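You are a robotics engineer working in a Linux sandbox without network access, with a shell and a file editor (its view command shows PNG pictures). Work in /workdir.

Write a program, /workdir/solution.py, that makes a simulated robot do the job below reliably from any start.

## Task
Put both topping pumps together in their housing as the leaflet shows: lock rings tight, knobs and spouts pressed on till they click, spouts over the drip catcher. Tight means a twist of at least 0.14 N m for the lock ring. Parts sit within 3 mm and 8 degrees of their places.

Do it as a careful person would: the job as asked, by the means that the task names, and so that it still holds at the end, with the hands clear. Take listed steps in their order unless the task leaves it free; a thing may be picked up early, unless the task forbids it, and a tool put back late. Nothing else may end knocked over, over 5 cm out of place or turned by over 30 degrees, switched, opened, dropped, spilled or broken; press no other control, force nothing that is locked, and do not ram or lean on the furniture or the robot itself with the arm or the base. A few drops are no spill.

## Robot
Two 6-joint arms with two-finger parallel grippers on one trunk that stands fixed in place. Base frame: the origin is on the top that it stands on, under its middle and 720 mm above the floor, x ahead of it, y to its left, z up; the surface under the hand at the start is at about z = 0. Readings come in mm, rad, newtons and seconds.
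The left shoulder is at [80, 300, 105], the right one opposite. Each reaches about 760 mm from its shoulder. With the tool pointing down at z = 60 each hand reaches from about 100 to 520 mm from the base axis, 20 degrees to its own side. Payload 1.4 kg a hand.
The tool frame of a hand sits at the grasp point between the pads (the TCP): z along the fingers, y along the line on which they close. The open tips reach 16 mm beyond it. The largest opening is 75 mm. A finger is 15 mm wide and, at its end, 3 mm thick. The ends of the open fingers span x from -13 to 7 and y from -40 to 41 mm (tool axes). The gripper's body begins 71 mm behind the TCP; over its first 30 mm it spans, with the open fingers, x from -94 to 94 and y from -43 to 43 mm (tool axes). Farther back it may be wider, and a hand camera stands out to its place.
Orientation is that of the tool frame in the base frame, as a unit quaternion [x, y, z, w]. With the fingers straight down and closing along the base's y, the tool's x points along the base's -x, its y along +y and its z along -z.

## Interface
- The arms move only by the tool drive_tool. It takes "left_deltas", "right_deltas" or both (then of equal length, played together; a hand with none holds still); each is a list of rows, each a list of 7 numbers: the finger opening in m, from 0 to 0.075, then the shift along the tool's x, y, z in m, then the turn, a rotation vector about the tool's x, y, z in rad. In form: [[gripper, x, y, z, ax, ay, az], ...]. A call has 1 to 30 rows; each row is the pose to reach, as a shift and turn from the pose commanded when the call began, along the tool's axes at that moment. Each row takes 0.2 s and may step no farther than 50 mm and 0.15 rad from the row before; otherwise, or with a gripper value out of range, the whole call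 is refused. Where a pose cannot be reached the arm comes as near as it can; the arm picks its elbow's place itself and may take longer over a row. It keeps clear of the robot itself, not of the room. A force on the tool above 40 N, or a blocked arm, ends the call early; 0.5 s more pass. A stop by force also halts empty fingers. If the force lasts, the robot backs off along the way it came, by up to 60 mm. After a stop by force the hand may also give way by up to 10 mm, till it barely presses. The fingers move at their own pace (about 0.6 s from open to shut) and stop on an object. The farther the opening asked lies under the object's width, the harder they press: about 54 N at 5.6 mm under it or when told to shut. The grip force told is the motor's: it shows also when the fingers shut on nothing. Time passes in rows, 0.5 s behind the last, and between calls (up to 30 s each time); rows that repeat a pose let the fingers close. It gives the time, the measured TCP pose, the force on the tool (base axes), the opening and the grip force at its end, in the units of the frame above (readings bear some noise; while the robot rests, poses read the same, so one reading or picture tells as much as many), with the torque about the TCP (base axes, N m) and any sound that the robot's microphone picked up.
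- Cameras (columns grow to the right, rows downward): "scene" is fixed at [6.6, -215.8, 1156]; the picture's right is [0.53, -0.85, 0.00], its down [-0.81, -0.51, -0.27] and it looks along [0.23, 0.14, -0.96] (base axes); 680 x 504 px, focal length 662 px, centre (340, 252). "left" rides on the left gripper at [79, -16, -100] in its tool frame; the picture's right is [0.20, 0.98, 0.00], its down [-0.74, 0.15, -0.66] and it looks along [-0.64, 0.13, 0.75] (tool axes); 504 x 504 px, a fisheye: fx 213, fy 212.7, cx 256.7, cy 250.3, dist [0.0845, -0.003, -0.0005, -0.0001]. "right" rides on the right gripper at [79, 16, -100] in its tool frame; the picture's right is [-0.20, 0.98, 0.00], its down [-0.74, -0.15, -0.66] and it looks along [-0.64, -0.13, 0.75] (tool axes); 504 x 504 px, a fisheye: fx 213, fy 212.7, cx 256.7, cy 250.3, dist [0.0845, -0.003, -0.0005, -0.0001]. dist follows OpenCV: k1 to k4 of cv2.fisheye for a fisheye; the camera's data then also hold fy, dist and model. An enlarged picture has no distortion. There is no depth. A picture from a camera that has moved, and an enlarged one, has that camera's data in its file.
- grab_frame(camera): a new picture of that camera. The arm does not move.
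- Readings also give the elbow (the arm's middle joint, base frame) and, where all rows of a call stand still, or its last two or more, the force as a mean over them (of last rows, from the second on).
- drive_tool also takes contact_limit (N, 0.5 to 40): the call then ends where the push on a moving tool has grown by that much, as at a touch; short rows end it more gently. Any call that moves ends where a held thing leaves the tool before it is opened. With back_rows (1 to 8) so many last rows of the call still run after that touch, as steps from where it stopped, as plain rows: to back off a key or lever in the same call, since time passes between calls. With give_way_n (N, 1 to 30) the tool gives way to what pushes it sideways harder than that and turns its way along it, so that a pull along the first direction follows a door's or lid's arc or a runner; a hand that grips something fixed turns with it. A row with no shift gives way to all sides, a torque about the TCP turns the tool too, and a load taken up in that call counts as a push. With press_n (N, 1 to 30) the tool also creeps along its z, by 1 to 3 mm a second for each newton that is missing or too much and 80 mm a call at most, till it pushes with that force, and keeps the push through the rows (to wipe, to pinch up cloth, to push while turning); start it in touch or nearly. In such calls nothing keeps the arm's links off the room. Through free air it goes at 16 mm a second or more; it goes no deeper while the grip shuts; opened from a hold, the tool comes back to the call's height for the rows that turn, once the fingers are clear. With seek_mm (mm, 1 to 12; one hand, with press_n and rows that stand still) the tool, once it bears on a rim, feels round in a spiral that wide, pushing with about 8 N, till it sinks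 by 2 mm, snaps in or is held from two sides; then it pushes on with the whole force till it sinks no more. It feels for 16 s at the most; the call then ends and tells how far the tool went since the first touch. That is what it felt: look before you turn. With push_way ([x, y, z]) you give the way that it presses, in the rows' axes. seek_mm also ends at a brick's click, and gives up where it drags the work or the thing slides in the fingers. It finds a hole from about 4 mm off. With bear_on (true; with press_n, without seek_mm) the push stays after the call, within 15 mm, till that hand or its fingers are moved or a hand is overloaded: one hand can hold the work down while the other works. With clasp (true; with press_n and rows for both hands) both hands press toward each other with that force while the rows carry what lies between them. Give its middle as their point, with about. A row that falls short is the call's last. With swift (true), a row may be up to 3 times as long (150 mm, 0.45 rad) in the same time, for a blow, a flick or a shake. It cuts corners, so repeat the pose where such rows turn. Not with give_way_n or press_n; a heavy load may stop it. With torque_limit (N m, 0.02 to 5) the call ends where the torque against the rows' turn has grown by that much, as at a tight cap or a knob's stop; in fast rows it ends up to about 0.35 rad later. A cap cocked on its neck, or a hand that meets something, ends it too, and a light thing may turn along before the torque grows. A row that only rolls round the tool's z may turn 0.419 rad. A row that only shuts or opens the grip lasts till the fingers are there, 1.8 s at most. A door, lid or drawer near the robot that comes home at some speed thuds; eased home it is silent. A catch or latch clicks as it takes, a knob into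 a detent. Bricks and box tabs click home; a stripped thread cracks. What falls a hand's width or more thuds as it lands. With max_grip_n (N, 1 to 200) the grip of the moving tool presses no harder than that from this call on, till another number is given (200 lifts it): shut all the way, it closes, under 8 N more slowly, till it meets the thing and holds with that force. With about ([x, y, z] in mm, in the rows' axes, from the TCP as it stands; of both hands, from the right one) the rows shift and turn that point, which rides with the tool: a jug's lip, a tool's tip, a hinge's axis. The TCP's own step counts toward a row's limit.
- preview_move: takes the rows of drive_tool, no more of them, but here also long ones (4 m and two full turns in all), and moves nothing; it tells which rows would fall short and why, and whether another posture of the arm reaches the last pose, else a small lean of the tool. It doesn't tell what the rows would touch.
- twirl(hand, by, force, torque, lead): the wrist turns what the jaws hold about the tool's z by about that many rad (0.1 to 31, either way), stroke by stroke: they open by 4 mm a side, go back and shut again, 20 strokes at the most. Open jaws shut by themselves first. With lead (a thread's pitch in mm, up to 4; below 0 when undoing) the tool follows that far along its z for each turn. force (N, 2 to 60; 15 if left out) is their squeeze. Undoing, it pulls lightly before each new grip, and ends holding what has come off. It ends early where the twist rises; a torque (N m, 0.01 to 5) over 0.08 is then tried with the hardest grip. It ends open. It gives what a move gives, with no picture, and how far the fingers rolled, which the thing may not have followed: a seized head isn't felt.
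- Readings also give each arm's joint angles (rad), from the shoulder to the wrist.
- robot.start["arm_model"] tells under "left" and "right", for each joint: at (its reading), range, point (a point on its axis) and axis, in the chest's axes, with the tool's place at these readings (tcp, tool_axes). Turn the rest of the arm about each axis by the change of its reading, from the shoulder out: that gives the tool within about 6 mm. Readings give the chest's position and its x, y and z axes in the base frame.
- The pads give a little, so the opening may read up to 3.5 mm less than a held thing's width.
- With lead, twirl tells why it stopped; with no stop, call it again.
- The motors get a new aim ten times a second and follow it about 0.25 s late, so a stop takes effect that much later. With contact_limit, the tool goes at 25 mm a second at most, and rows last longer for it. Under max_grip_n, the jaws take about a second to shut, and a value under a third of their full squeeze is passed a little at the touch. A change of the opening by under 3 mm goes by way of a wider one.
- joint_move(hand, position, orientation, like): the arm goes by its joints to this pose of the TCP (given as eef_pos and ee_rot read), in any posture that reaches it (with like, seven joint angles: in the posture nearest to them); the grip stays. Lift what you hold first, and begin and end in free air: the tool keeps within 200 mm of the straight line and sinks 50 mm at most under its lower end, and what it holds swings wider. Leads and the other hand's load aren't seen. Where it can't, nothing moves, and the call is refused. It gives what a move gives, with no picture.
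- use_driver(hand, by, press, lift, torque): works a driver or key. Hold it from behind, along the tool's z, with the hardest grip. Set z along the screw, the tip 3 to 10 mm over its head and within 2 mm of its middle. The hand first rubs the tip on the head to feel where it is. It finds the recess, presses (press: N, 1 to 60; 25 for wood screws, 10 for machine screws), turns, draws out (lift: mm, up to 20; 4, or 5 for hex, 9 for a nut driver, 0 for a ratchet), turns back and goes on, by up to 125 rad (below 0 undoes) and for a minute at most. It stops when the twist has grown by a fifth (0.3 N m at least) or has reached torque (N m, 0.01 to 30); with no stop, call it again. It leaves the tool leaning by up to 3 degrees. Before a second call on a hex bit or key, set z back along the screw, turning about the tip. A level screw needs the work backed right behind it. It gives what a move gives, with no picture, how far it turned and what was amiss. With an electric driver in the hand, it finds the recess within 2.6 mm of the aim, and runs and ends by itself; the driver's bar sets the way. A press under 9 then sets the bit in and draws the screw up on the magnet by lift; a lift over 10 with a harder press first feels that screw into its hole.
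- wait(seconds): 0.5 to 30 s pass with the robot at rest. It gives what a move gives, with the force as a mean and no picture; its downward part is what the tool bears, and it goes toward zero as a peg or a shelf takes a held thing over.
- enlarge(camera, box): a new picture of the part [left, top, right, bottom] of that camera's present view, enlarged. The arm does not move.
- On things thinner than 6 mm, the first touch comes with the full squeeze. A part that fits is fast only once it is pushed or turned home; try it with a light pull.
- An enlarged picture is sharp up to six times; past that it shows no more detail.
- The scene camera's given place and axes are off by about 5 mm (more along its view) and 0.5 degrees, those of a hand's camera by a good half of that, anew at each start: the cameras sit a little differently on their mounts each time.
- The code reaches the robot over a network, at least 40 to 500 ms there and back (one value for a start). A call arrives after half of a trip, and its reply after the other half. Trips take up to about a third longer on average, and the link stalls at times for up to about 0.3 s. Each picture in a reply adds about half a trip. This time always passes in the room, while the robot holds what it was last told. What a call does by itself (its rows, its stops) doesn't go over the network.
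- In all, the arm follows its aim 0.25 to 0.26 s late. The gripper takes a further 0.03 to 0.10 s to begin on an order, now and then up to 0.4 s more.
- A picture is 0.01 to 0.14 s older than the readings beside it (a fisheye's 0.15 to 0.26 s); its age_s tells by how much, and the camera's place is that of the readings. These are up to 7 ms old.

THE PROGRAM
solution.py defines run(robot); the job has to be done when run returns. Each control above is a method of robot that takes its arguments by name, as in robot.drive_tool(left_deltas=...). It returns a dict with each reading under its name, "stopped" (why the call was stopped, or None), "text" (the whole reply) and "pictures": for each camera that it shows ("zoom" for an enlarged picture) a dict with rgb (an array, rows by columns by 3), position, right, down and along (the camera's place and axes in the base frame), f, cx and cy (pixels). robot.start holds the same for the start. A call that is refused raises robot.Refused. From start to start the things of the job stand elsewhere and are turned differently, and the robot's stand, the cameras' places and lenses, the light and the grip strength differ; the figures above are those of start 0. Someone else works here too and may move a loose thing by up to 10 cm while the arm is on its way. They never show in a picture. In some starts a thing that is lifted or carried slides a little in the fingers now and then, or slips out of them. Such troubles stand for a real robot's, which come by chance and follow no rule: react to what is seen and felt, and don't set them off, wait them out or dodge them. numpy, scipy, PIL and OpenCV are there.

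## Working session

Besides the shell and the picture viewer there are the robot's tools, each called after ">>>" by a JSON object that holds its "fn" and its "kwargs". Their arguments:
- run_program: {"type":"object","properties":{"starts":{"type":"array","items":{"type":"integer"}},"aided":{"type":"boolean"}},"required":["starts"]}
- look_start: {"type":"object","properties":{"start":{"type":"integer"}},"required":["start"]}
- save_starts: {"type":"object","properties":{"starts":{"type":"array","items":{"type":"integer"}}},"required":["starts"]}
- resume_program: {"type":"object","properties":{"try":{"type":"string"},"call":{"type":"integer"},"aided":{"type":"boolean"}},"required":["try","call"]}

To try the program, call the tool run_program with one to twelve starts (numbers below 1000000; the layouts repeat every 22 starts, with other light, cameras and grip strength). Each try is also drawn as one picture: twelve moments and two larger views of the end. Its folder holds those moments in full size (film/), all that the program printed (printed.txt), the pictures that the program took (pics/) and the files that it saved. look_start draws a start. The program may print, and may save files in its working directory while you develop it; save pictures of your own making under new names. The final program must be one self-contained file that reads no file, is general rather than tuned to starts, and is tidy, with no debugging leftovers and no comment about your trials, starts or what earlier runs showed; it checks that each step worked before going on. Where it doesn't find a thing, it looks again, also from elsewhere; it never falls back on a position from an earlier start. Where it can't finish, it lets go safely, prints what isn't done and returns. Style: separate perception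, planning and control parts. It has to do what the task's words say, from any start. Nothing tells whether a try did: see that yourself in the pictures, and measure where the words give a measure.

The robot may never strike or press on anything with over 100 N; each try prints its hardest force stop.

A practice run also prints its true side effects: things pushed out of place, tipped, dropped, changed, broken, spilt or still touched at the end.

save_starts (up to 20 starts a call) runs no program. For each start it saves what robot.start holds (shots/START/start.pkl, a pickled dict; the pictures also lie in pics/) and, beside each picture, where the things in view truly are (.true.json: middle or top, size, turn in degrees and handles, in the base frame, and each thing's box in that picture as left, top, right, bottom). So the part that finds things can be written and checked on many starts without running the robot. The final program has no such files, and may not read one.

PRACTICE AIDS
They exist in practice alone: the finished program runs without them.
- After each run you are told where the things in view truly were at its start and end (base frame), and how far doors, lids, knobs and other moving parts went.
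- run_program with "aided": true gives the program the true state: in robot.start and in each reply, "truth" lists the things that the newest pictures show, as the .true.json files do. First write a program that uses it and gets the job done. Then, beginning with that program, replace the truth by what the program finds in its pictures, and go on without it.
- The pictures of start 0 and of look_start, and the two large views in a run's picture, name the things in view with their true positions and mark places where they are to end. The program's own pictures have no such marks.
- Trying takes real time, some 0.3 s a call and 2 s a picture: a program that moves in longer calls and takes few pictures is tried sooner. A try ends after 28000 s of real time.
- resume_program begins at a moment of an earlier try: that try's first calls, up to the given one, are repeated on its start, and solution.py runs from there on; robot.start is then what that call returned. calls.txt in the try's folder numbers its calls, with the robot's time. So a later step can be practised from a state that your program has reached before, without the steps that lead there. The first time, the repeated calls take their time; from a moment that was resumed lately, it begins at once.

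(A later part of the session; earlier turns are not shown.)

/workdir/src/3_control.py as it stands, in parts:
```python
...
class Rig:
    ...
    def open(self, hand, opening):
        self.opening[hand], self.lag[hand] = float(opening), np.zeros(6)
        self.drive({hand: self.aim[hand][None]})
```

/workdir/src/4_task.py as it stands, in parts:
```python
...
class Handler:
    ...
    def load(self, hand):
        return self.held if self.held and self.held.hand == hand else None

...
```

```bash
cd /workdir; cat src/2_planning.py
```

```text
# ======================================================================================================
# PLANNING
# ======================================================================================================

# The arm as balls (x, y, z, radius). Those far from the fingertips are swollen, as their place is less sure.
FINGER = np.array([(x, y, z, r) for z, y, r, xs in [
    (14, 1.5, 2.5, (-4.5, 4.5)), (6, 2, 3, (-12, -4, 4.5)), (-3, 2.7, 4, (-19, -8, 4)), (-13, 4, 6, (-27, -12, 3)),
    (-25, 6, 8.5, (-36, -17, 1)), (-38, 9, 12, (-49, -25, -1)), (-54, 12, 16, (-60, -32, -4)), (-58, 12, 16, (-85,))]
    for x in xs])
PALM = np.array([(x, y, -78, 19) for x in (-82, -56, -31, -6) for y in (-31, 0, 31)] + [(-82, 0, -98, 23)]
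                + [(-44, 0, z, 36) for z in (-110, -140, -170)])
CAMERA = np.array([(86, 17, -108, 26), (55, 13, -113, 18), (28, 10, -116, 18), (2, 7, -119, 18)])
LIMBS = {3: np.array([(-45, 0, 74, 39), (-80, 0, 74, 41), (-45, 0, 30, 42), (0, 0, 0, 46)]),
         2: np.array([(-60, 0, z, 42) for z in (200, 160, 120, 80)] + [(-55, 0, 25, 58), (0, 0, 0, 60)]),
         1: np.array([(0, 0, z, 44) for z in (205, 160, 115, 70)])}
LIMB_BALLS = sum(len(balls) for balls in LIMBS.values())
STAND = np.array([post(53, 0, 35), post(48, 35, 105), post(28, 105, 250, x=-12), post(36, 250, 700, x=-35)]
                 + [solid for y in (-300, 300) for solid in (post(50, 0, 70, 60, y), post(58, 60, 145, 68, y),
                                                             block(25, 95, y - 100, y + 100, 0, 2.5))])
POINTING_DOWN = turn(Y, PI)
STAND_OFF = 55.0   # the hand comes and leaves along its fingers for this far
LIFT = 45.0        # a part is lifted straight up by this much


def opening_for(width):
    return np.minimum(width + 11, FULL_OPENING)


def moved_balls(pose, balls):
    centres = carry(pose, balls[..., :3])
    return np.concatenate([centres, np.broadcast_to(balls[..., 3:], centres.shape[:-1] + (1,))], -1)


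def finger_balls(opening):
    finger = FINGER + np.multiply.outer(opening, [[0, 0.5, 0, 0]])
    return np.concatenate([finger, finger * [1, -1, 1, 1]], -2)


@cache
def outline_balls(kind):
    """Small balls on a thing's outline, to keep it clear while it is carried."""
    rims = SHAPES[kind].hull.reshape(-1, 2, 16, 3)[:, :, ::2]
    rims = np.concatenate([rims + (np.roll(rims, 1, 2) - rims) * t for t in np.arange(6) / 6], 2)
    points = np.concatenate([rims[:, 0] + (rims[:, 1] - rims[:, 0]) * t for t in (0, 1, 0.5, 0.25, 0.75)]).reshape(-1, 3)
    kept = points[:1]
    for point in points:
        if norm(kept - point, axis=1).min() > 5 + SHAPES[kind].radius / 4:
            kept = np.vstack([kept, point])
    return np.c_[kept, np.full(len(kept), 2.0)]


def shortest_way(lengths, clear, checks):
    """The nodes on a short way from node 0 to node 1, or None. An edge is checked only when a best way uses it."""
    parents, queue = {}, [(0.0, 0.0, 0, 0)]
    while queue and checks and 1 not in parents:
        _, so_far, node, parent = heapq.heappop(queue)
        if node in parents:
            continue
        checks -= 1
        if node == 0 or clear(parent, node):
            parents[node] = parent
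            for after in set(range(len(lengths))) - set(parents):
                way = so_far + lengths[node, after]
                heapq.heappush(queue, (way + 1.5 * lengths[after, 1] - 9 * (after == 1), way, after, node))
    if 1 not in parents:
        return None
    order = [1]
    while order[0]:
        order.insert(0, parents[order[0]])
    return order


class Space:
    """The room that one arm has: among the things, the robot's stand and the other arm."""
    FAR = 40.0

    def __init__(self, world, hand, other_postures=(), without=(), daring=0.0):
        self.hand, self.model, self.daring = hand, world.cameras[hand], daring
        self.bodies = [(np.eye(4), STAND[i:j]) for i, j in ((0, 4), (4, 7), (7, 10))]
        self.bodies += [(inv(thing.pose), thing.shape.solids) for thing in world.things
                        if not thing.hand and thing not in without]
        for joints in other_postures:
            balls = Space(world, OTHER[hand]).balls(joints, FULL_OPENING)
            self.bodies.append((np.eye(4), np.array([post(r + 5, z - r - 5, z + r + 5, x, y) for x, y, z, r in balls
                                                     if not 2.5 < r < 16])))

    def balls(self, joints, opening, load=None):
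        links = self.model.links(joints)
        groups = [finger_balls(opening), CAMERA * [1, MIRROR[self.hand], 1, 1], PALM]
        if load is not None:
            groups.insert(0, moved_balls(load.in_hand, outline_balls(load.kind)))
        return np.concatenate([moved_balls(links[-1], balls) for balls in groups]
                              + [moved_balls(links[i], balls) for i, balls in LIMBS.items()], -2)

    def gaps(self, balls):
        """For each ball the gap to the nearest obstacle but the table, up to FAR."""
        flat = balls.reshape(-1, 4)
        gap = np.full(len(flat), self.FAR)
        for to_body, solids in self.bodies:
            low, high = (solids[:, :3] - solids[:, 3:6]).min(0), (solids[:, :3] + solids[:, 3:6]).max(0)
            points = to_body[:3, :3] @ flat[:, :3].T + to_body[:3, 3:]
            near = np.flatnonzero(np.maximum(low[:, None] - points, points - high[:, None]).max(0) < flat[:, 3] + gap)
            gap[near] = np.minimum(gap[near], solid_distance(points.T[near], solids) - flat[near, 3])
        return gap.reshape(balls.shape[:-1])

    def clearances(self, joints, opening, load=None):
        """For each row of joint angles the least gap at the fingertips and the load, and that of all the rest."""
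        balls = self.balls(joints, opening, load)
        gap = np.minimum(self.gaps(balls[:, :-2]), balls[:, :-2, Z] - balls[:, :-2, 3])
        small = balls[:, :-2, 3] < 5
        hand, limbs = balls[:, :-LIMB_BALLS], balls[:, -8:]
        apart = np.sqrt(abs((hand[..., None, :3] ** 2).sum(-1) + (limbs[:, None, :, :3] ** 2).sum(-1)
                            - 2 * hand[..., :3] @ np.swapaxes(limbs[..., :3], 1, 2)))
        from_itself = (apart - hand[..., 3:] - limbs[:, None, :, 3]).min((1, 2)) + 5
        return np.where(small, gap, self.FAR).min(1), np.minimum(np.where(small, self.FAR, gap).min(1), from_itself)

    def clearance(self, joints, opening, load=None):
        return np.minimum(*self.clearances(joints, opening, load))

    def roomiest_opening(self, tool, width):
        """The opening with which the fingers, on their way to a tool pose, keep farthest from everything."""
        openings = opening_for(width + np.arange(0, 17, 4))
        tools = tool @ shift(z=-np.arange(0, STAND_OFF, 12))
        balls = moved_balls(tools[:, None], finger_balls(openings))
        gaps = np.minimum(self.gaps(balls), balls[..., Z] - balls[..., 3] + 2)
        return float(openings[np.exp(-gaps / 2).sum((0, 2)).argmin()])

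    def rate(self, stages, openings):
        """The cost of each candidate, inf where it fails. Each stage holds one tool pose for each candidate."""
        strain, solutions = np.zeros(len(openings)), []
        for tools in stages:
            alive = np.flatnonzero(np.isfinite(strain))
            joints = np.zeros((len(strain), 6))
            joints[alive] = found = self.model.solve(tools[alive])
            room = np.nan_to_num(np.minimum(found[:, 2] - 0.45, 1.3 - abs(found[:, 4]))) / 2
            room = np.minimum(room, joint_room(self.hand, found))
            solutions.append(joints)
            room[abs(joints - solutions[0])[alive].max(1) > 1.2] = 0
            strain[alive] = np.maximum(strain[alive], np.where(room > 0.04, 3 * np.exp(-room.clip(0) / 0.08), np.inf))
        gaps = np.full((2, len(strain)), self.FAR)
        for joints in solutions:
            alive = np.flatnonzero(np.isfinite(strain) & (gaps.min(0) > -self.daring))
            if len(alive):
                gaps[:, alive] = np.minimum(gaps[:, alive], self.clearances(joints[alive], openings[alive]))
        crowding = 2 * np.exp(-gaps.clip(-10) / [[1.5], [5]]).sum(0)
        return np.where(gaps.min(0) > -self.daring, strain + crowding, np.inf)

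    def access(self, poses, grasps, rise):
        """For each grasp the cost of reaching a part at the best of some poses that look alike, and that pose."""
        tools = (poses @ grasps["pose"][:, None]).reshape(-1, 4, 4)
        tips = carry(tools, finger_balls(grasps["width"].repeat(len(poses)))[:, [0, 1, len(FINGER), len(FINGER) + 1], :3])
        hopeful = (tools[:, Z, Z] < 0.2) & (tips[..., Z].min(1) > 2.5)
        hopeful[hopeful] = joint_room(self.hand, solve_joints(self.hand, tools[hopeful])) > -0.08
        cost = np.full(len(tools), np.inf)
        tools, openings = tools[hopeful], opening_for(grasps["width"]).repeat(len(poses))[hopeful]
        stages = [tools, shift(z=rise) @ tools, tools @ shift(z=-STAND_OFF), tools @ shift(z=-STAND_OFF / 2),
                  shift(z=rise / 2) @ tools]
        low_camera = (1 - tools[:, Z, :3] @ (CAMERA[0, :3] * [1, 0, 1]) / 75).clip(0)
        cost[hopeful] = self.rate(stages, openings) + 0.8 * (PI - lean(tools)) ** 2 + 1.5 * low_camera
        cost = cost.reshape(len(grasps), len(poses))
        return cost.min(1), cost.argmin(1)

    def path(self, start, goal, opening, load, random):
        """Joint angles to pass from start to goal, by a wide berth if there is one; or None."""
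        ends = np.array([start, goal])
        end_gaps, tools = self.clearance(ends, opening, load), self.model.links(ends)[-1]
        retreats = np.vstack([self.model.solve(shift(z=up) @ tools @ shift(z=-back))
                              for up, back in ((0, 40), (40, 0), (30, 30), (0, 90), (90, 0), (70, 70))])

        def clear(i, j):
            reach = self.balls(np.linspace(nodes[i], nodes[j], 5), opening, load)
            length = norm(np.diff(reach, axis=0), axis=-1).sum(0).max()
            t = np.linspace(0, 1, int(length / 14) + 3)
            needed = np.full(len(t), berth)
            for node, way in ((i, t), (j, 1 - t)):
                if node < 2:
                    needed = np.minimum(needed, min(end_gaps[node] - 1.5, 0.8 * end_gaps[node]) + flare * length * way)
            return (self.clearance(nodes[i] + np.outer(t, nodes[j] - nodes[i]), opening, load) > needed).all()

        for count, spread, berth, flare in ((60, 0.25, 25, 0.25), (150, 0.5, 20, 0.15), (300, 0.9, 14, 0.04)):
            t = random.uniform(-0.3, 1.3, (count, 1)).clip(0, 1)
            vias = start + t * (goal - start) + random.normal(0, spread, (count, 6)) * random.random((count, 1))
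            vias[:, 1] -= random.uniform(0, 2 * spread, count)
            vias = np.vstack([retreats, vias]).clip(*(JOINT_RANGE[self.hand] + [[0.06], [-0.06]]))
            vias = vias[self.at_ease(vias) & (abs(solve_joints(self.hand, tool_pose(self.hand, vias)) - vias).max(1) < 1e-3)]
            nodes = np.vstack([ends, vias[self.clearance(vias, opening, load) > berth]])
            order = shortest_way(norm((nodes[:, None] - nodes) * [1.3, 1.3, 1.1, 1, 1, 1], axis=-1) + 0.15, clear, 2 * count)
            if order:
                return nodes[order]
        return None

    def at_ease(self, joints):
        return (joint_room(self.hand, joints) > 0.05) & (joints[:, 2] > 0.5) & (abs(joints[:, 4]) < 1.2)

    def viewpoints(self, point, distances, random, count=8000):
        """Joint angles from which the hand's camera sees a point past the fingers, and the camera's places."""
        ways = (turn(Z, random.uniform(-PI, PI, count)) @ turn(Y, PI - np.arccos(random.uniform(0.2, 1, count)))
                @ turn(Z, random.uniform(-PI, PI, count)))
        cameras = (shift(*point) @ ways @ shift(z=-random.uniform(*distances, count))
                   @ turn(Y, random.uniform(-0.5, 0.5, count)) @ turn(X, -random.uniform(0.3, 0.65, count)))
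        cameras = cameras[self.at_ease(solve_joints(self.hand, cameras @ inv(self.model.mount)))][:400]
        joints = self.model.solve(cameras @ inv(self.model.mount))
        good = self.at_ease(joints)
        good[good] = self.clearance(joints[good], FULL_OPENING) > 28
        return joints[good], cameras[good, :3, 3]

    def sight(self, cameras, point):
        """For each camera's place, how free its line of sight to the point is: the least gap, as an angle."""
        ways = np.arange(30, 400, 12)
        spots = point + unit(cameras - point)[:, None] * ways[:, None]
        return (self.gaps(np.concatenate([spots, 0 * spots[..., :1]], -1)) / ways.clip(0, 130)).min(1)


@dataclass
class Handling:
    """How a kind of part is gripped."""
    grips: list      # each: poses in the part (the fingers close along y and may tilt about it), width, cost
    backs: tuple     # how far the TCP may stay behind such a point
    squeeze: float   # N
    weight: float    # N


def round_about(point, count):
    return shift(*point) @ turn(Z, np.arange(count) * 2 * PI / count)


ACROSS = turn(Z, PI / 2)
KNOB = Handling([(shift(z=18), 36, 0)], (0, 4, 8, 11), 50, 0.2)
HANDLING = {
    "jar": Handling([(shift(0, y, 86) @ ACROSS, 58, abs(y) / 40) for y in (-30, 0, 30)]
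                    + [(round_about((28, y, 88), 2) @ ACROSS, 2.2, 1.5 + abs(y) / 40) for y in (-25, 0, 25)]
                    + [(round_about((0, 54, 88), 2), 2.2, 2.5)], (0,), 35, 0.8),
    "body": Handling([(round_about((0, 0, 104), 16), 33.5, 0)]
                     + [(round_about((0, y, 89), 2) @ ACROSS, 62, 1.5) for y in (-45, -14, 20)], (1, 6), 50, 2.0),
    "ball": Handling([(shift(z=8), 16, 0)], (9, 10.5, 12, 13.3), 20, 0.15),
    "spring": Handling([(shift(z=z), 23.5, (58 - z) / 30) for z in (58, 45)], (0, 7, 11), 20, 0.1),
    "plunger": Handling([(shift(z=z), 10, (70 - z) / 30) for z in (70, 55)], (0, 11, 14, 17), 35, 0.4),
    "ring": Handling([(shift(z=9), 46, 0)], (4, 7, 10, 13), 35, 0.2),
    "brown knob": KNOB,
    "red knob": KNOB,
    "spout": Handling([(round_about((0, 0, 19), 12), 17, 0), (round_about((0, 0, 36), 12), 12, 0.2),
                       (round_about((0, -16, 48.3), 2) @ ACROSS, 12, 0.5)]
                      + [(shift(0, -25, 48.3) @ turn(Y, roll) @ round_about((0, 0, 0), 2) @ ACROSS, 12, 1)
                         for roll in (-1.67, -1.2, 1.2, 1.67)], (2, 11, 14, 17), 54, 0.5),
    "catcher": Handling([(shift(z=12) @ ACROSS, 39, 0)]
                        + [(shift(x, 0, 12), 52, abs(x) / 50) for x in (-78, -40, 0, 40, 78)]
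                        + [(shift(x, y, 14), 2, 1 + abs(x) / 50) for x in (-46, -9, 9, 46) for y in (-25, 25)],
                        (6, 9, 12), 35, 0.6),
}
GRASP = np.dtype([("pose", float, (4, 4)), ("width", float), ("cost", float)])


@cache
def grasps_for(kind):
    """All tool poses, in the part's frame, at which only the pads meet it."""
    handling, found = HANDLING[kind], []
    tilts = np.radians([0, 10, 20, 30, 38, 45, 52, 60, 75, 90, 105, 120, 128, 135, 142, 150, 165, 180])
    tilts = np.zeros(1) if kind == "ball" else np.r_[tilts, -tilts[1:-1]]
    for frames, width, cost in handling.grips:
        balls = np.vstack([finger_balls(width + 9), PALM, CAMERA * [1, 0, 1, 1.2]])
        balls = np.vstack([balls - (0, 0, way, 0) for way in (0, 12, 25, 40)])
        for back in handling.backs:
            for tool in (frames.reshape(-1, 1, 4, 4) @ turn(Y, tilts) @ POINTING_DOWN @ shift(z=-back)).reshape(-1, 4, 4):
                if (solid_distance(carry(tool, balls[:, :3]), SHAPES[kind].solids) > balls[:, 3]).all():
                    found.append((tool, width, cost + (back / 13) ** 3))
    return np.array(found, GRASP)


@cache
def alike(kind):
    """The turns that leave a part looking the same."""
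    shape = SHAPES[kind]
    turns = round_about((0, 0, 0), shape.symmetry or 24)
    tilts = {"ball": np.radians([0, -12, 12, -25, 25, -37, 37, -50]), "spring": np.array([0, PI])}.get(kind, np.zeros(1))
    middle = shift(z=shape.middle[Z])
    return (turns[:, None] @ middle @ turn(Y, tilts) @ inv(middle)).reshape(-1, 4, 4)


@dataclass(eq=False)
class Place:
    """Where a part is let go: on the table, or on the thing that it is fitted to."""
    offset: np.ndarray
    rise: float = LIFT   # it comes straight down from this far above
    base: Thing = None
    cost: float = 0.0

    @property
    def pose(self):
        return self.base.pose @ self.offset if self.base else self.offset

    @property
    def mouth(self):
        """Where the part first meets what it goes onto."""
        return self.pose[:3, 3] + (self.base.shape.hull[:, Z].max() - self.offset[Z, 3] if self.base else LIFT) * UP


@dataclass
class Move:
    """One hand takes a part and lets go of it at a place."""
    part: Thing
    hand: str
    grasp: np.void
    start_turn: np.ndarray   # which of the poses that look alike is meant, where it lies
    place: Place
    end_turn: np.ndarray     # and at the place

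    @property
    def take(self):
        return self.part.pose @ self.start_turn @ self.grasp["pose"]

    @property
    def give(self):
        return self.place.pose @ self.end_turn @ (inv(self.part.in_hand) if self.part.hand else self.grasp["pose"])


class Route:
    """The ways to bring one part to one of its places, setting it down for a new grip where need be."""
    MOVE_COST = 4.0

    def __init__(self, world, part, places, daring):
        self.world, self.part, self.goals = world, part, len(places)
        self.spaces = [Space(world, hand, without=[part], daring=daring) for hand in HANDS]
        self.grasps = grasps_for(part.kind)
        if part.hand:
            self.grasps = np.append(self.grasps, np.array([(inv(part.in_hand), part.width, 0)], GRASP))
        self.places, self.costs, self.turns = [], [], []
        for place in [Place(part.pose), *places, *part.stopovers, *self.holders()]:
            self.add(place)
        if part.hand:
            self.costs[0][:], self.turns[0][:] = np.inf, 0
            self.costs[0][HANDS.index(part.hand), -1] = 0
        for pose in part.failed_grasps:
            apart = to_step(inv(pose) @ self.grasps["pose"]) / [8, 8, 8, 0.4, 0.4, 0.4]
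            for costs in self.costs[bool(part.hand):]:
                costs += 2 * np.exp(-(apart ** 2).sum(1))

    def holders(self):
        """The free holders on the boards, in which a spout stands upright for a new grip."""
        for kind, side in (("left board", -1), ("right board", 1)) if self.part.kind == "spout" else ():
            for board in self.world.all(kind):
                space = Space(self.world, "left", without=[self.part, board])
                for offset in round_about((side * 88, -48, 10), 8):
                    if space.gaps(moved_balls(board.pose @ offset, outline_balls("spout"))).min() > 6:
                        yield Place(offset, 20, board, 0.5 + (offset[X, X] < 0.9))

    def add(self, place, useful=None):
        costs, turns = np.full((2, len(self.grasps)), np.inf), np.zeros((2, len(self.grasps)), int)
        for i, space in enumerate(self.spaces):
            some = slice(None) if useful is None else useful[i]
            costs[i, some], turns[i, some] = space.access(place.pose @ alike(self.part.kind), self.grasps[some], place.rise)
        self.places.append(place)
        self.costs.append(costs + place.cost + self.grasps["cost"] / 2)
        self.turns.append(turns)

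    def add_set_downs(self, count, random, all_grasps):
        """Adds free spots on the table or a board; unless all_grasps, only for the grasps of the two ends."""
        useful = None if all_grasps else np.isfinite(self.costs[:1 + self.goals]).any(0)
        shape, space = self.part.shape, self.spaces[0]
        centre = np.median([thing.middle[Y] for thing in self.world.things if thing.shape.flat])
        for _ in range(150 * count):
            up = shape.rests[random.integers(len(shape.rests)) * (random.random() < 0.7)]
            if up[Z] < self.part.pose[Z, Z] - 0.6 and up[Z] < shape.rests[0, Z]:
                continue
            spot = random.uniform([110, -150], [500, 150]) + [0, random.choice([0, 0, centre, self.part.middle[Y]])]
            pose = shift(*spot) @ turn(Z, random.uniform(-PI, PI)) @ levelling(up) @ shift(*-shape.middle)
            hull = carry(pose, shape.hull)
            foot = hull[hull[:, Z] < hull[:, Z].min() + 12]
            floor = self.world.floor(np.vstack([foot + (x, y, 0) for x in (-10, 10) for y in (-10, 10)]))
            pose = shift(z=floor[0] - hull[:, Z].min()) @ pose
            outline = moved_balls(pose, outline_balls(self.part.kind))
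            outline[:, Z] = outline[:, Z].clip(floor[0] + 16)
            if np.ptp(floor) == 0 and floor[0] < 20 and abs(spot[Y] - centre) < 430 and space.gaps(outline).min() > 13:
                self.add(Place(pose, cost=1.5 * (shape.symmetry == 0 and abs(up[Z]) < 0.5)), useful)
                count -= 1
            if not count:
                break

    def best(self):
        """For each goal the cost of the cheapest way there, and the places on that way."""
        costs = np.array(self.costs).reshape(len(self.costs), -1)
        edges = np.array([(row + costs).min(1) for row in costs]) + self.MOVE_COST
        edges[1:1 + self.goals] = np.inf
        total, ways = edges[0], [[i] for i in range(len(edges))]
        for _ in range(3):
            through = total[:, None] + edges
            ways = [ways[via] + [i] if through[via, i] < total[i] else ways[i] for i, via in enumerate(through.argmin(0))]
            total = np.minimum(total, through.min(0))
        return total[1:1 + self.goals], ways[1:1 + self.goals]

    def first_move(self, way):
        index, self.part.stopovers = way[0], tuple(self.places[i] for i in way[1:-1])
        hand, grasp = np.unravel_index(np.argmin(self.costs[0] + self.costs[index]), self.costs[0].shape)
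        start, end = alike(self.part.kind)[[self.turns[0][hand, grasp], self.turns[index][hand, grasp]]]
        return Move(self.part, HANDS[hand], self.grasps[grasp], start, self.places[index], end)


def plan_move(world, parts, places, random, daring):
    """The first move of the cheapest way to bring one of the parts to one of the places, or None."""
    routes = [Route(world, part, places, daring) for part in parts]
    for effort, good_enough in enumerate((12, 15, 17, 20, 24, 28, 34, 60)):
        for route in routes * (effort > 0):
            route.add_set_downs(10, random, all_grasps=effort > 3)
        totals, ways = zip(*[route.best() for route in routes])
        totals = np.array(totals)
        left_over = totals[::-1, ::-1].clip(0, 16) if totals.shape == (2, 2) else 0
        part, place = np.unravel_index(np.argmin(1.1 * totals + left_over), totals.shape)
        if totals[part, place] < good_enough:
            return routes[part].first_move(ways[part][place])
    return None


def plan_set_down(world, part, random):
    """A move that puts the held part down anywhere safe, or None."""
    route = Route(world, part, [], 2.0)
    route.add_set_downs(40, random, all_grasps=False)
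    costs = [np.inf] + [(route.costs[0] + costs).min() for costs in route.costs[1:]]
    return route.move_to(np.argmin(costs)) if np.isfinite(min(costs)) else None


def plan_stroke(world, ring, daring):
    """A long, clear, clockwise turn of a ring: the hand, its poses about the ring, and at which one it can enter."""
    found, count = [], 48
    for hand in HANDS:
        space = Space(world, hand, without=[ring], daring=daring)
        for tilt in np.radians([0, 8, 16, 24, 32, -8, -16, -24]):
            grasps = turn(Z, -np.arange(count) * 2 * PI / count) @ shift(z=9) @ turn(Y, tilt) @ POINTING_DOWN @ shift(z=-7)
            tools, openings = ring.pose @ grasps, np.full(count, opening_for(47))
            clear = np.isfinite(space.rate([tools], openings))
            entry = space.rate([tools, tools @ shift(z=-STAND_OFF), tools @ shift(z=-STAND_OFF / 2)], openings)
            for first in np.flatnonzero(clear & ~np.roll(clear, 1)):
                arc = (first + np.arange(np.argmin(np.roll(clear, -first)))) % count
                worth = (len(arc) - 2) * np.cos(tilt) * (1 if np.isfinite(entry[arc].min()) else 0.3)
                found.append((worth, hand, grasps[arc], entry[arc].argmin()))
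    return max(found, key=lambda stroke: stroke[0])[1:] if found else None


def plan_watch(world, hand, now, worker_postures, point, random):
    """Postures, the best first, in which the idle hand is out of the way and sees a point from the side.

    The last of the worker's postures is the one that it has when it is watched."""
    space, worker = Space(world, hand, worker_postures), world.cameras[OTHER[hand]]
    joints, cameras = space.viewpoints(point, (200, 520), random)
    camera_now = space.model.links(now)[-1] @ space.model.mount
    aim = unit(carry(inv(camera_now), point[None]))[0]
    if aim[Y] < -0.2 and aim[Z] > 0.68 and space.clearance(now[None], FULL_OPENING)[0] > 25:
        joints, cameras = np.vstack([joints, now]), np.vstack([cameras, camera_now[:3, 3]])
    ways = unit(cameras - point)
    workers_way = unit((worker.links(worker_postures[-1])[-1] @ worker.mount)[:3, 3] - point)
    free = Space(world, hand, worker_postures[-1:]).sight(cameras, point)
    effort = norm(joints - now, axis=1)
    cost = (norm(cameras - point, axis=1) / 300 + 3 * (ways @ workers_way) ** 2 + 4 * (ways[:, Z] - 0.5) ** 2
            - 6 * free.clip(-0.4, 0.25) + 0.25 * effort + 0.8 * (effort > 0)
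            - space.clearance(joints, FULL_OPENING) / 25)
    return joints[np.argsort(cost)[:4]]
```

```bash
cd /workdir; cat src/3_control.py src/4_task.py
```

```text
# ======================================================================================================
# CONTROL
# ======================================================================================================

class Setback(Exception):
    """A step didn't go as planned; it can be planned anew."""


class Rig:
    """The calls to the robot, in joint angles as they are read."""

    def __init__(self, robot):
        self.robot, self.reading = robot, robot.start
        self.aim = {hand: self.joints(hand) for hand in HANDS}   # what the motors were last told
        self.lag = {hand: np.zeros(6) for hand in HANDS}         # how far a loaded arm stays behind that
        self.opening = dict.fromkeys(HANDS, FULL_OPENING)

    def joints(self, hand):
        return mirrored(hand, np.delete(self.reading[f"{hand}_joint angles"], 2) - [0, 0, 0, 0, PI / 2, 0])

    def width(self, hand):
        return self.reading[f"{hand}_width"]

    def force(self, hand):
        return np.array(self.reading.get(f"{hand}_mean force", self.reading[f"{hand}_ft_force"]))

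    def torque(self, hand):
        return np.array(self.reading[f"{hand}_ft_torque"])

    def heard(self, sound):
        return sound in self.reading["text"]

    def mount(self, hand):
        return inv(tool_pose(hand, self.joints(hand))) @ camera_pose(self.robot.start["pictures"][hand])

    def picture(self, camera, box=None):
        reply = self.robot.enlarge(camera=camera, box=box) if box else self.robot.grab_frame(camera=camera)
        return reply["pictures"]["zoom" if box else camera]

    def box_around(self, camera, point, size):
        """The part of a camera's view that shows so many mm around a point in its axes, or None."""
        picture = self.robot.start["pictures"][camera]
        if not in_picture(picture, point, 8):
            return None
        half = np.clip(size / 2 * picture["f"] / norm(point), 42, 125)
        centre = pixels_of(picture, point).clip(half, np.array(picture["rgb"].shape[1::-1]) - half)
        return np.r_[centre - half, centre + half].astype(int).tolist()

    def drive(self, rows, **options):
        """Takes the hands through rows of joint angles. Gives why they were stopped, or None."""
        for at in range(0, len(next(iter(rows.values()))), 30):
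            for hand, joints in rows.items():
                steps = to_step(inv(tool_pose(hand, self.aim[hand])) @ tool_pose(hand, joints[at:at + 30]))
                openings = np.full(len(steps), self.opening[hand])
                options[f"{hand}_deltas"] = np.c_[openings / 1000, steps[:, :3] / 1000, steps[:, 3:]].tolist()
            try:
                self.reading = self.robot.drive_tool(**options)
            except self.robot.Refused as refusal:
                raise Setback(f"a move was refused: {refusal}") from refusal
            stopped = self.reading["stopped"]
            for hand, joints in rows.items():
                self.aim[hand] = self.joints(hand) if stopped else joints[at:at + 30][-1]
            if stopped:
                return stopped
        return None

    def follow(self, paths, speed, rest=0, **options):
        """Drives along paths of joint angles at so many mm a second on each leg, then rests for some rows."""
        timed = {}
        for hand, path in paths.items():
            fine = divided(np.vstack([self.aim[hand], path]), 10)
            tools = tool_pose(hand, fine)
            steps = to_step(inv(tools[:-1]) @ tools[1:])
            lengths = np.maximum(norm(steps[:, :3], axis=1), 340 * norm(steps[:, 3:], axis=1))
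            timed[hand] = fine, np.r_[0, np.cumsum(lengths.reshape(-1, 10) / np.reshape(speed, (-1, 1)) + 1e-9)]
        count = int(max(times[-1] for _, times in timed.values()) / 0.2) + 2
        share = np.r_[np.arange(0.5, count - 1), count - 1, [count - 1] * rest] / (count - 1)
        return self.drive({hand: np.array([np.interp(share * times[-1], times, angles) for angles in fine.T]).T
                           for hand, (fine, times) in timed.items()}, **options)

    def move(self, paths, speed, weight=0.0, free=True):
        """Moves along paths, making up for a load's weight. Unless free, the hand may end in touch."""
        lift = {hand: joint_give(hand, np.array(path), weight * UP) for hand, path in paths.items()}
        stopped = self.follow({hand: path + lift[hand] + self.lag[hand] for hand, path in paths.items()}, speed, rest=1)
        if stopped:
            raise Setback(stopped)
        for hand in paths if free else ():
            behind = self.aim[hand] - lift[hand][-1] - self.joints(hand)
            if weight:
                self.lag[hand] += 0.7 * (behind.clip(-0.06, 0.06) - self.lag[hand])
            else:
                self.aim[hand] = self.aim[hand] - 0.7 * behind

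    def push(self, hand, joints, force, speed=40, **options):
        """Aims so that the hand, standing at these joint angles, presses straight down with this force."""
        return self.follow({hand: joints + joint_give(hand, joints, -force * UP)}, speed, rest=2, **options)

    def grip(self, hand, squeeze):
        self.opening[hand] = 0.0
        self.drive({hand: self.aim[hand][None]}, max_grip_n=squeeze)
        return self.width(hand)

    def relax(self, hand):
        """Stops pressing, so that the hand won't spring when it lets go."""
        self.lag[hand] = np.zeros(6)
        self.follow({hand: self.joints(hand)}, 80)

    def open(self, hand, opening):
        self.opening[hand], self.lag[hand] = float(opening), np.zeros(6)
        self.drive({hand: self.aim[hand][None]})


# ======================================================================================================
# TASK
# ======================================================================================================

ASIDE = [-1.5, 0.0, 1.0, 1.45, 0.0, 0.0]
SURVEY = [[-0.07, -0.01, 1.77, 1.16, -0.61, 1.78], [-1.15, -0.2, 1.86, 1.09, -0.43, 1.75],
          [-1.64, -0.44, 2.12, 1.41, -0.74, 1.26], [-1.6, -0.41, 1.96, 1.47, -0.25, 1.79],
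          [0.75, -0.43, 1.84, 1.46, 0.02, 1.52], [0.36, 0.4, 1.13, 1.32, 0.33, -1.24],
          [0.82, -0.19, 1.81, 1.36, 0.46, -1.55], [-0.2, 0.09, 1.71, 1.18, 0.52, -1.74],
          [-1.03, -0.46, 1.92, 1.47, 0.22, -1.47]]


class Handler:
    """Looking, taking and letting go."""

    def __init__(self, robot):
        self.rig = Rig(robot)
        self.world = World({hand: self.rig.mount(hand) for hand in HANDS})
        self.random = np.random.default_rng(1)

    @property
    def held(self):
        return next((thing for thing in self.world.things if thing.hand), None)

    def load(self, hand):
        return self.held if self.held and self.held.hand == hand else None

    def tool(self, hand):
        return self.world.cameras[hand].links(self.rig.joints(hand))[-1]

    def joints_for(self, hand, tools):
        joints = self.world.cameras[hand].solve(tools)
        if (joint_room(hand, joints) < -0.02).any():
            raise Setback("the place is out of reach")
        return joints

    # ---- Moving

    def travel(self, hand, goal):
        """Goes to a posture round all that is in the way. Tells whether there was a way."""
        start, load = self.rig.joints(hand), self.load(hand)
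        if abs(goal - start).max() < 0.02:
            return True
        space = Space(self.world, hand, [self.rig.joints(OTHER[hand])])
        opening = load.width if load else self.rig.opening[hand]
        path = space.path(start, goal, opening, load, self.random)
        if path is not None:
            path = divided(path, 12)[1:]
            speeds = np.interp(space.clearance(path, opening, load), [15, space.FAR], [100, 200 if load else 240])
            self.rig.move({hand: path}, speeds, HANDLING[load.kind].weight if load else 0.0)
        return path is not None

    def travel_to(self, hand, tool):
        goal, other = self.joints_for(hand, tool), OTHER[hand]
        if not (self.travel(hand, goal) or self.travel(other, mirrored(other, ASIDE)) and self.travel(hand, goal)):
            raise Setback("there is no clear way")

    def reach(self, hand, *tools, speed=80, free=True):
        """Goes through tool poses in straight lines."""
        line, load = [self.tool(hand)], self.load(hand)
        for tool in tools:
            line += list(nudged(line[-1], np.outer(np.arange(1, 9) / 8, step_between(line[-1], tool))))
        weight = HANDLING[load.kind].weight if load else 0.0
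        self.rig.move({hand: self.joints_for(hand, np.array(line[1:]))}, speed, weight, free)

    def back_off(self, hand):
        """Leaves along the fingers, or lifts a held part, as far as the arm can."""
        tool, model = self.tool(hand), self.world.cameras[hand]
        for way in (STAND_OFF, 35, 15):
            away = shift(z=way) @ tool if self.load(hand) else tool @ shift(z=-way)
            if joint_room(hand, model.solve(away)) > 0:
                return self.reach(hand, away)

    # ---- Looking

    def view(self, camera, box=None):
        picture = self.rig.picture(camera, box)
        if camera == "scene":
            return self.world.add_view(camera, picture)
        opening = None if self.rig.opening[camera] < 15 else self.rig.width(camera)
        return self.world.add_view(camera, picture, self.rig.joints(camera), opening)

    def close_up(self, camera, point):
        """A list with an enlarged view of a point, if the camera has it in sight."""
        if camera == "scene":
            pose = camera_pose(self.rig.robot.start["pictures"][camera])
        else:
            pose = self.tool(camera) @ self.world.cameras[camera].mount
        box = self.rig.box_around(camera, carry(inv(pose), point[None])[0], 270)
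        return [self.view(camera, box)] if box else []

    def look(self, hand, point=None):
        """Takes the hand's view and, of a point, those of the other cameras too, and updates the world."""
        self.world.remember(keep=5)
        views = [] if point is None else self.close_up("scene", point) + self.close_up(OTHER[hand], point)
        views.append(self.view(hand))
        self.world.adjust()
        if part := self.held:
            tool = self.tool(part.hand)
            part.pose = tool @ part.in_hand
            self.world.follow(part, views, gripped(tool, part.in_hand))
            part.in_hand = inv(tool) @ part.pose
        if self.world.revise(views):
            self.world.adjust()
        return views

    def scan(self):
        """The scene camera's view of the table, in enlarged tiles."""
        picture = self.rig.robot.start["pictures"]["scene"]
        table = np.mgrid[-40:621:60, -800:641:60, 0:101:100].reshape(3, -1).T
        pixels = pixels_of(picture, carry(inv(camera_pose(picture)), table))
        size = np.array(picture["rgb"].shape[1::-1])
        corners = [size * (x, y) for x in (0, 0.32, 0.64) for y in (0, 0.32, 0.64)]
        return [self.view("scene", np.r_[corner, corner + 0.36 * size].astype(int).tolist()) for corner in corners
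                if (abs(pixels - corner - 0.18 * size) < 0.16 * size).all(1).any()]

    def survey(self):
        """Finds the things and calibrates the arms, from postures above everything on the table."""
        world, rig = self.world, self.rig
        rig.move({hand: [np.r_[rig.joints(hand)[0], 0.1, 1.1, 1.45, 0, rig.joints(hand)[5]], mirrored(hand, ASIDE)]
                  for hand in HANDS}, 200)
        world.discover(self.scan())
        world.adjust()
        for posture in SURVEY:
            rig.move({hand: [mirrored(hand, posture)] for hand in HANDS}, 220)
            for hand in HANDS:
                self.view(hand)
            world.adjust()
            world.discover(world.views, [kind for kind, shape in SHAPES.items() if shape.flat])
        for _ in range(2):
            for view in world.views:
                world.register(view)
            world.adjust(4)
            for thing in [thing for thing in world.things if not thing.shape.flat]:
                world.forget(thing)
            world.discover(world.views)
            world.adjust(4)

    def inspect(self, point):
        """Looks at a point with a free hand, from a new side."""
        for hand in sorted(HANDS, key=lambda hand: norm(point - SHOULDER[hand])):
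            if self.load(hand):
                continue
            space = Space(self.world, hand, [self.rig.joints(OTHER[hand])])
            joints, cameras = space.viewpoints(point, (190, 330), self.random)
            before = [unit(view.pose[:3, 3] - point) for view in self.world.views if view.covers(point)]
            sameness = np.max([unit(cameras - point) @ way for way in before + [-UP]], axis=0)
            for goal in joints[np.argsort(sameness - 5 * space.sight(cameras, point).clip(-0.3, 0.15))[:3]]:
                if self.travel(hand, goal):
                    return self.look(hand, point)
        return []

    def search(self, kind, near=None):
        """Looks for a missing thing: near a point first, then all over the table. Tells whether it was found."""
        grid = np.mgrid[80:541:230, -690:571:210, 10:11].reshape(3, -1).T
        points = [] if near is None else [near] + list(near + self.random.normal(0, [40, 40, 0], (2, 3)))
        known = len(self.world.all(kind))
        for point in points + [None] + list(self.random.permutation(grid)) + [None]:
            views = self.scan() if point is None else self.inspect(point)
            if views:
                self.world.discover(views)
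            if len(self.world.all(kind)) > known:
                return True
        return False

    def post_watcher(self, hand, tools, point):
        """Sets the other hand where it sees a point and leaves room for this one's tool poses."""
        other = OTHER[hand]
        postures = [self.rig.joints(hand), *self.joints_for(hand, np.array(tools))]
        choices = plan_watch(self.world, other, self.rig.joints(other), postures, point, self.random)
        any(self.travel(other, goal) for goal in [*choices, mirrored(other, ASIDE)])

    # ---- Taking and letting go

    def take(self, move):
        part, hand, planned, width = move.part, move.hand, move.take, move.grasp["width"]
        self.rig.opening[hand] = opening = Space(self.world, hand).roomiest_opening(planned, width)
        self.travel_to(hand, planned @ shift(z=-STAND_OFF))
        if all(support_for(part, self.look(hand, point)) < 0.4 for point in (None, part.middle)):
            part.failed_grasps.append(move.grasp["pose"])
            if support_for(part, self.inspect(part.middle)) < 0.4:
                self.world.forget(part)
                self.search(part.kind, part.middle)
            raise Setback(f"the {part.kind} wasn't seen where it had been")
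        for _ in range(3):
            if not close_to(move.take, planned, 7, 0.15):
                raise Setback(f"the {part.kind} doesn't lie as planned")
            self.reach(hand, move.take @ shift(z=0.8 * (inv(move.take) @ self.tool(hand))[Z, 3]), move.take, free=False)
            if not close_to(self.tool(hand), move.take, 6, 0.1):
                self.back_off(hand)
                self.world.loosen(part)
                self.look(hand, part.middle)
                break
            self.look(hand)
            if close_to(self.tool(hand), move.take, 2, 0.05):
                break
        self.world.remember()
        part.failed_grasps.append(move.grasp["pose"])
        if not close_to(self.tool(hand), move.take, 5, 0.1):
            raise Setback(f"the fingers didn't get round the {part.kind}")
        part.width = self.rig.grip(hand, HANDLING[part.kind].squeeze)
        if not max(0.4, width - 5) < part.width < width + 5.5:
            self.rig.open(hand, opening)
            raise Setback(f"the fingers missed the {part.kind}")
        part.failed_grasps.pop()
        self.world.loosen(part)
        part.hand, part.in_hand, part.fitted = hand, inv(move.grasp["pose"]), False
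        self.reach(hand, shift(z=LIFT) @ self.tool(hand))

    def let_go(self, part):
        hand = part.hand
        self.world.remember()
        self.rig.relax(hand)
        part.pose, part.hand = self.tool(hand) @ part.in_hand, None
        self.rig.open(hand, Space(self.world, hand).roomiest_opening(self.tool(hand), part.width + 1))
        self.world.loosen(part)
        self.back_off(hand)

    def align(self, move, height):
        """Brings the held part, by sight, right over its place."""
        part, hand = move.part, move.hand
        for _ in range(4):
            self.look(hand, move.place.mouth)
            if not close_to(inv(part.in_hand), move.grasp["pose"], 6, 0.15):
                raise Setback(f"the {part.kind} slid in the fingers")
            wanted = shift(z=height) @ move.give
            if close_to(part.pose, wanted @ part.in_hand, 3.5, 0.05):
                return
            if not close_to(self.tool(hand), wanted, 25, 0.3):
                raise Setback("the place has moved")
            self.reach(hand, wanted)

    def insert(self, move, height, depth):
        """Lowers the held part between two heights over its place; where it catches, it tries a little aside."""
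        for aside in (0, 0, 2, -1 + 2j, -1 - 2j):
            self.align(move, height)
            over, goal = shift(aside.real, aside.imag, [height, depth]) @ move.give
            gate = shift(z=max(0, height - depth - 20)) @ goal
            self.reach(move.hand, over, gate, speed=25, free=False)
            if self.tool(move.hand)[Z, 3] < gate[Z, 3] + 4.5 and gate[Z, 3] > goal[Z, 3]:
                self.reach(move.hand, goal, speed=50, free=False)
            if self.tool(move.hand)[Z, 3] < goal[Z, 3] + 4.5:
                return
            self.reach(move.hand, over)
        move.part.failed_grasps.append(inv(move.part.in_hand))
        raise Setback("it didn't go in")

    def set_down(self, move):
        self.travel_to(move.hand, shift(z=move.place.rise) @ move.give)
        self.insert(move, move.place.rise, -1.5)
        self.let_go(move.part)
        self.look(move.hand, move.part.middle)


def close_to(pose, other, distance, angle):
    step = step_between(pose, other)
    return norm(step[:3]) < distance and norm(step[3:]) < angle


@dataclass
class Step:
    """One step of the leaflet."""
    kind: str
    base: str            # the kind of thing that the part goes into or onto
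    seat: tuple          # its place there; x is mirrored for the left pump
    stops: tuple         # heights above that place at which it is lined up
    drop: float = 0.0    # the height at which it is let go
    sides: tuple = (-1, 1)


STEPS = [
    Step("jar", "housing", (51.7, 33, 12), (80,)),
    Step("body", "jar", (0, 16, 14), (98, 18)),
    Step("ball", "body", (0, 0, 2), (122,), drop=112),
    Step("spring", "body", (0, 0, 8), (116,), drop=80),
    Step("plunger", "body", (0, 0, 78), (45,)),
    Step("ring", "body", (0, 0, 100.5), (70, 22), drop=6),
    Step("brown knob", "plunger", (0, 0, 72), (20,), sides=(-1,)),
    Step("red knob", "plunger", (0, 0, 72), (20,), sides=(1,)),
    Step("spout", "body", (0, -54.3, 91.4), (19,)),
    Step("catcher", "housing", (0, -67.5, 6.2), (14,), sides=(0,)),
]


class Assembly(Handler):
    """The leaflet's steps."""
    PATIENCE = 12   # setbacks for each part

    def __init__(self, robot):
        super().__init__(robot)
        self.fitted = {}   # (kind, side) -> the part

    def open_sides(self, step):
        return [side for side in step.sides if (step.kind, side) not in self.fitted]

    def place(self, step, side):
        base = self.fitted.get((step.base, side)) or self.world.all(step.base)[0]
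        x, y, z = step.seat
        return Place(shift(side * x, y, z + step.drop), step.stops[0] - step.drop, base)

    def assemble(self):
        self.survey()
        for kind in self.world.missing():
            self.search(kind)
        for step in STEPS:
            while self.open_sides(step):
                self.fit_one(step)
            for side in step.sides if step.kind == "ring" else ():
                self.tighten(self.fitted["ring", side], 0)

    def fit_one(self, step):
        """Goes on until one more part of this step is in its place."""
        sides, setbacks = self.open_sides(step), 0
        while self.open_sides(step) == sides:
            try:
                setbacks += 0.5
                if setbacks > self.PATIENCE:
                    break
                self.make_move(step, sides, daring=min(setbacks // 2, 3))
            except Setback as setback:
                print(f"{step.kind}: {setback}")
                setbacks += 0.5
                self.recover()
        else:
            return
        raise Setback(f"the {step.kind} couldn't be put in its place")

    def make_move(self, step, sides, daring):
        for kind in (step.base, step.kind):
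            if not [thing for thing in self.world.all(kind) if kind == step.base or not thing.fitted]:
                if not self.search(kind):
                    raise Setback(f"the {kind} wasn't found")
        parts = [self.held] if self.held else [part for part in self.world.all(step.kind) if not part.fitted]
        places = {self.place(step, side): side for side in sides}
        move = plan_move(self.world, parts, list(places), self.random, daring)
        if not move:
            self.inspect(parts[self.random.integers(len(parts))].middle)
            raise Setback("no grasp was found")
        tools = [move.take] * (not self.held) + [move.give, shift(z=move.place.rise) @ move.give]
        self.post_watcher(move.hand, tools, move.place.mouth)
        if not self.held:
            self.take(move)
        if move.place not in places:
            return self.set_down(move)
        self.put_in(step, move, places[move.place])
        self.fitted[step.kind, places[move.place]] = move.part

    def put_in(self, step, move, side):
        part, hand = move.part, move.hand
        self.travel_to(hand, shift(z=move.place.rise) @ move.give)
        stops = [stop - step.drop for stop in step.stops]
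        if step.kind == "ring":
            self.insert(replace(move, place=Place(shift(z=66), base=self.fitted["plunger", side])), 26, -19)
            stops.pop(0)
        if "knob" in step.kind or step.kind == "spout":
            self.press_home(move)
        else:
            for height, depth in zip(stops, stops[1:] + [0 if step.drop else -1.5]):
                self.insert(move, height, depth)
        self.let_go(part)
        self.check_seat(step, move)

    def press_home(self, move):
        hand = move.hand
        self.align(move, move.place.rise)
        self.reach(hand, *(shift(z=[move.place.rise, 3]) @ move.give), speed=25, free=False)
        for force in (3, 6, 10, 14, 18, 22, 26, 30):
            goal = shift(z=self.tool(hand)[Z, 3] - move.give[Z, 3]) @ move.give
            stopped = self.rig.push(hand, self.joints_for(hand, goal), force)
            if stopped or self.rig.heard("click"):
                break

    def tighten(self, ring, daring):
        hand, arc, at = plan_stroke(self.world, ring, daring)
        self.post_watcher(hand, ring.pose @ arc[::4], ring.middle)
        self.rig.opening[hand] = opening = opening_for(47)
        self.travel_to(hand, ring.pose @ arc[at] @ shift(z=-STAND_OFF))
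        self.look(hand)
        self.reach(hand, ring.pose @ arc[at])
        for _ in range(8):
            joints = self.joints_for(hand, ring.pose @ arc)
            now = norm(joints - self.rig.joints(hand), axis=1).argmin()
            self.rig.move({hand: joints[now::-1]}, 220)
            self.rig.grip(hand, 10)
            stopped = self.rig.follow({hand: joints + joint_give(hand, joints, -3 * UP)}, 150, rest=1, torque_limit=0.25)
            self.rig.relax(hand)
            self.rig.open(hand, opening)
            if stopped:
                break
        now = norm(joints - self.rig.joints(hand), axis=1).argmin()
        self.rig.move({hand: joints[np.linspace(now, at, abs(now - at) + 1).round().astype(int)]}, 220)
        self.back_off(hand)
        self.look(hand, ring.middle)

    def check_seat(self, step, move):
        """Looks whether the part sits where it should."""
        part, world = move.part, self.world
        for thing in world.things:
            if thing.fitted:
                world.loosen(thing, spread=SEATED)
        world.loosen(world.all("housing")[0])
        seat = shift(z=-step.drop) @ move.place.pose
        world.loosen(part, seat, SEATED)
        part.fitted = True
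        self.look(move.hand, seat[:3, 3] + part.shape.marks[0, Z] * UP)

    def recover(self):
        """Gets clear after a setback, and looks for a part that has slipped."""
        part = self.held
        if part and self.rig.width(part.hand) < 0.4 * part.width:
            hand, part.hand = part.hand, None
            self.world.forget(part)
            self.rig.open(hand, FULL_OPENING)
            self.search(part.kind, self.tool(hand)[:3, 3] * [1, 1, 0.1])
        for hand in HANDS:
            if Space(self.world, hand).clearance(self.rig.joints(hand)[None], self.rig.width(hand))[0] < 8:
                self.back_off(hand)

    def finish(self):
        """Sets down what is held and takes both hands away."""
        if self.held and (move := plan_set_down(self.world, self.held, self.random)):
            self.set_down(move)
        for hand in HANDS * 2:
            self.travel(hand, mirrored(hand, ASIDE))


def run(robot):
    job = Assembly(robot)
    try:
        job.assemble()
    except Setback as setback:
        print(f"Stopped: {setback}.")
    job.finish()
    left = [f"{step.kind} ({len(job.open_sides(step))})" for step in STEPS if job.open_sides(step)]
    print("Not done: " + ", ".join(left) if left else "Both pumps are put together.")
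```

```bash
cd /workdir; cat > t_g2.py <<'E'
import pickle,glob,collections,re
S=[]
for f in glob.glob('runs/015_*/guard.pkl'):
    with open(f,'rb') as fh:
        while True:
            try: S.append(pickle.load(fh))
            except Exception: break
print(len(S))
c=collections.Counter(re.sub(r'[-\d\.]+','#',s[3]) for s in S)
for k,v in c.most_common(14): print(v,k[:500])
pickle.dump(S,open('guard_all.pkl','wb'))
for s in S[:400]:
    if 'body' in s[3]: print(s[3]);break
E
python3 t_g2.py
```

```text
3426
2915 every row is in reach
31 left hand would fall short: row # (row #: the arm would meet the robot's body; short by # mm and # rad; no clear posture reaches the last pose from here; it does with the tool turned by [#, #, #] rad about the base axes)
31 right hand would fall short: row # (row #: the arm would meet the robot's body; short by # mm and # rad; no clear posture reaches the last pose from here; it does with the tool turned by [#, #, #] rad about the base axes)
27 left hand would fall short: row #, # (row #: the arm would meet the robot's body; short by # mm and # rad; no clear posture reaches the last pose from here; it does with the tool turned by [#, #, #] rad about the base axes)
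26 right hand would fall short: row #, # (row #: the arm would meet the robot's body; short by # mm and # rad; no clear posture reaches the last pose from here; it does with the tool turned by [#, #, #] rad about the base axes)
19 left hand would fall short: row #, #, #, #, #, #, #, #, #, #, #, #, #, #, #, #, #, #, #, #, #, #, # (row #: joint # at its end (# is at the shoulder); short by # mm and # rad; another posture of the arm reaches the last pose)
19 right hand would fall short: row # (row #: joint # at its end (# is at the shoulder); short by # mm and # rad; another posture of the arm reaches the last pose)
16 left hand would fall short: row # (row #: joint # at its end (# is at the shoulder); short by # mm and # rad; another posture of the arm reaches the last pose)
13 right hand would fall short: row #, #, #, #, #, #, #, #, #, #, #, #, #, #, #, #, #, #, #, #, #, #, # (row #: joint # at its end (# is at the shoulder); short by # mm and # rad; another posture of the arm reaches the last pose)
12 left hand would fall short: row #, #, # (row #: the arm would meet the robot's body; short by # mm and # rad; no clear posture reaches the last pose from here; it does with the tool turned by [#, #, #] rad about the base axes)
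12 right hand would fall short: row #, #, #, # (row #: the arm would meet the robot's body; short by # mm and # rad; no clear posture reaches the last pose from here)
12 right hand would fall short: row #, #, # (row #: the arm would meet the robot's body; short by # mm and # rad; no clear posture reaches the last pose from here)
11 right hand would fall short: row #, #, # (row #: the arm would meet the robot's body; short by # mm and # rad; no clear posture reaches the last pose from here; it does with the tool turned by [#, #, #] rad about the base axes)
11 left hand would fall short: row #, #, #, # (row #: the arm would meet the robot's body; short by # mm and # rad; no clear posture reaches the last pose from here)
left hand would fall short: row 30 (row 30: the arm would meet the robot's body; short by 6.0 mm and 0.035 rad; no clear posture reaches the last pose from here; it does with the tool turned by [-0.244, -0.087, -0.035] rad about the base axes)
```

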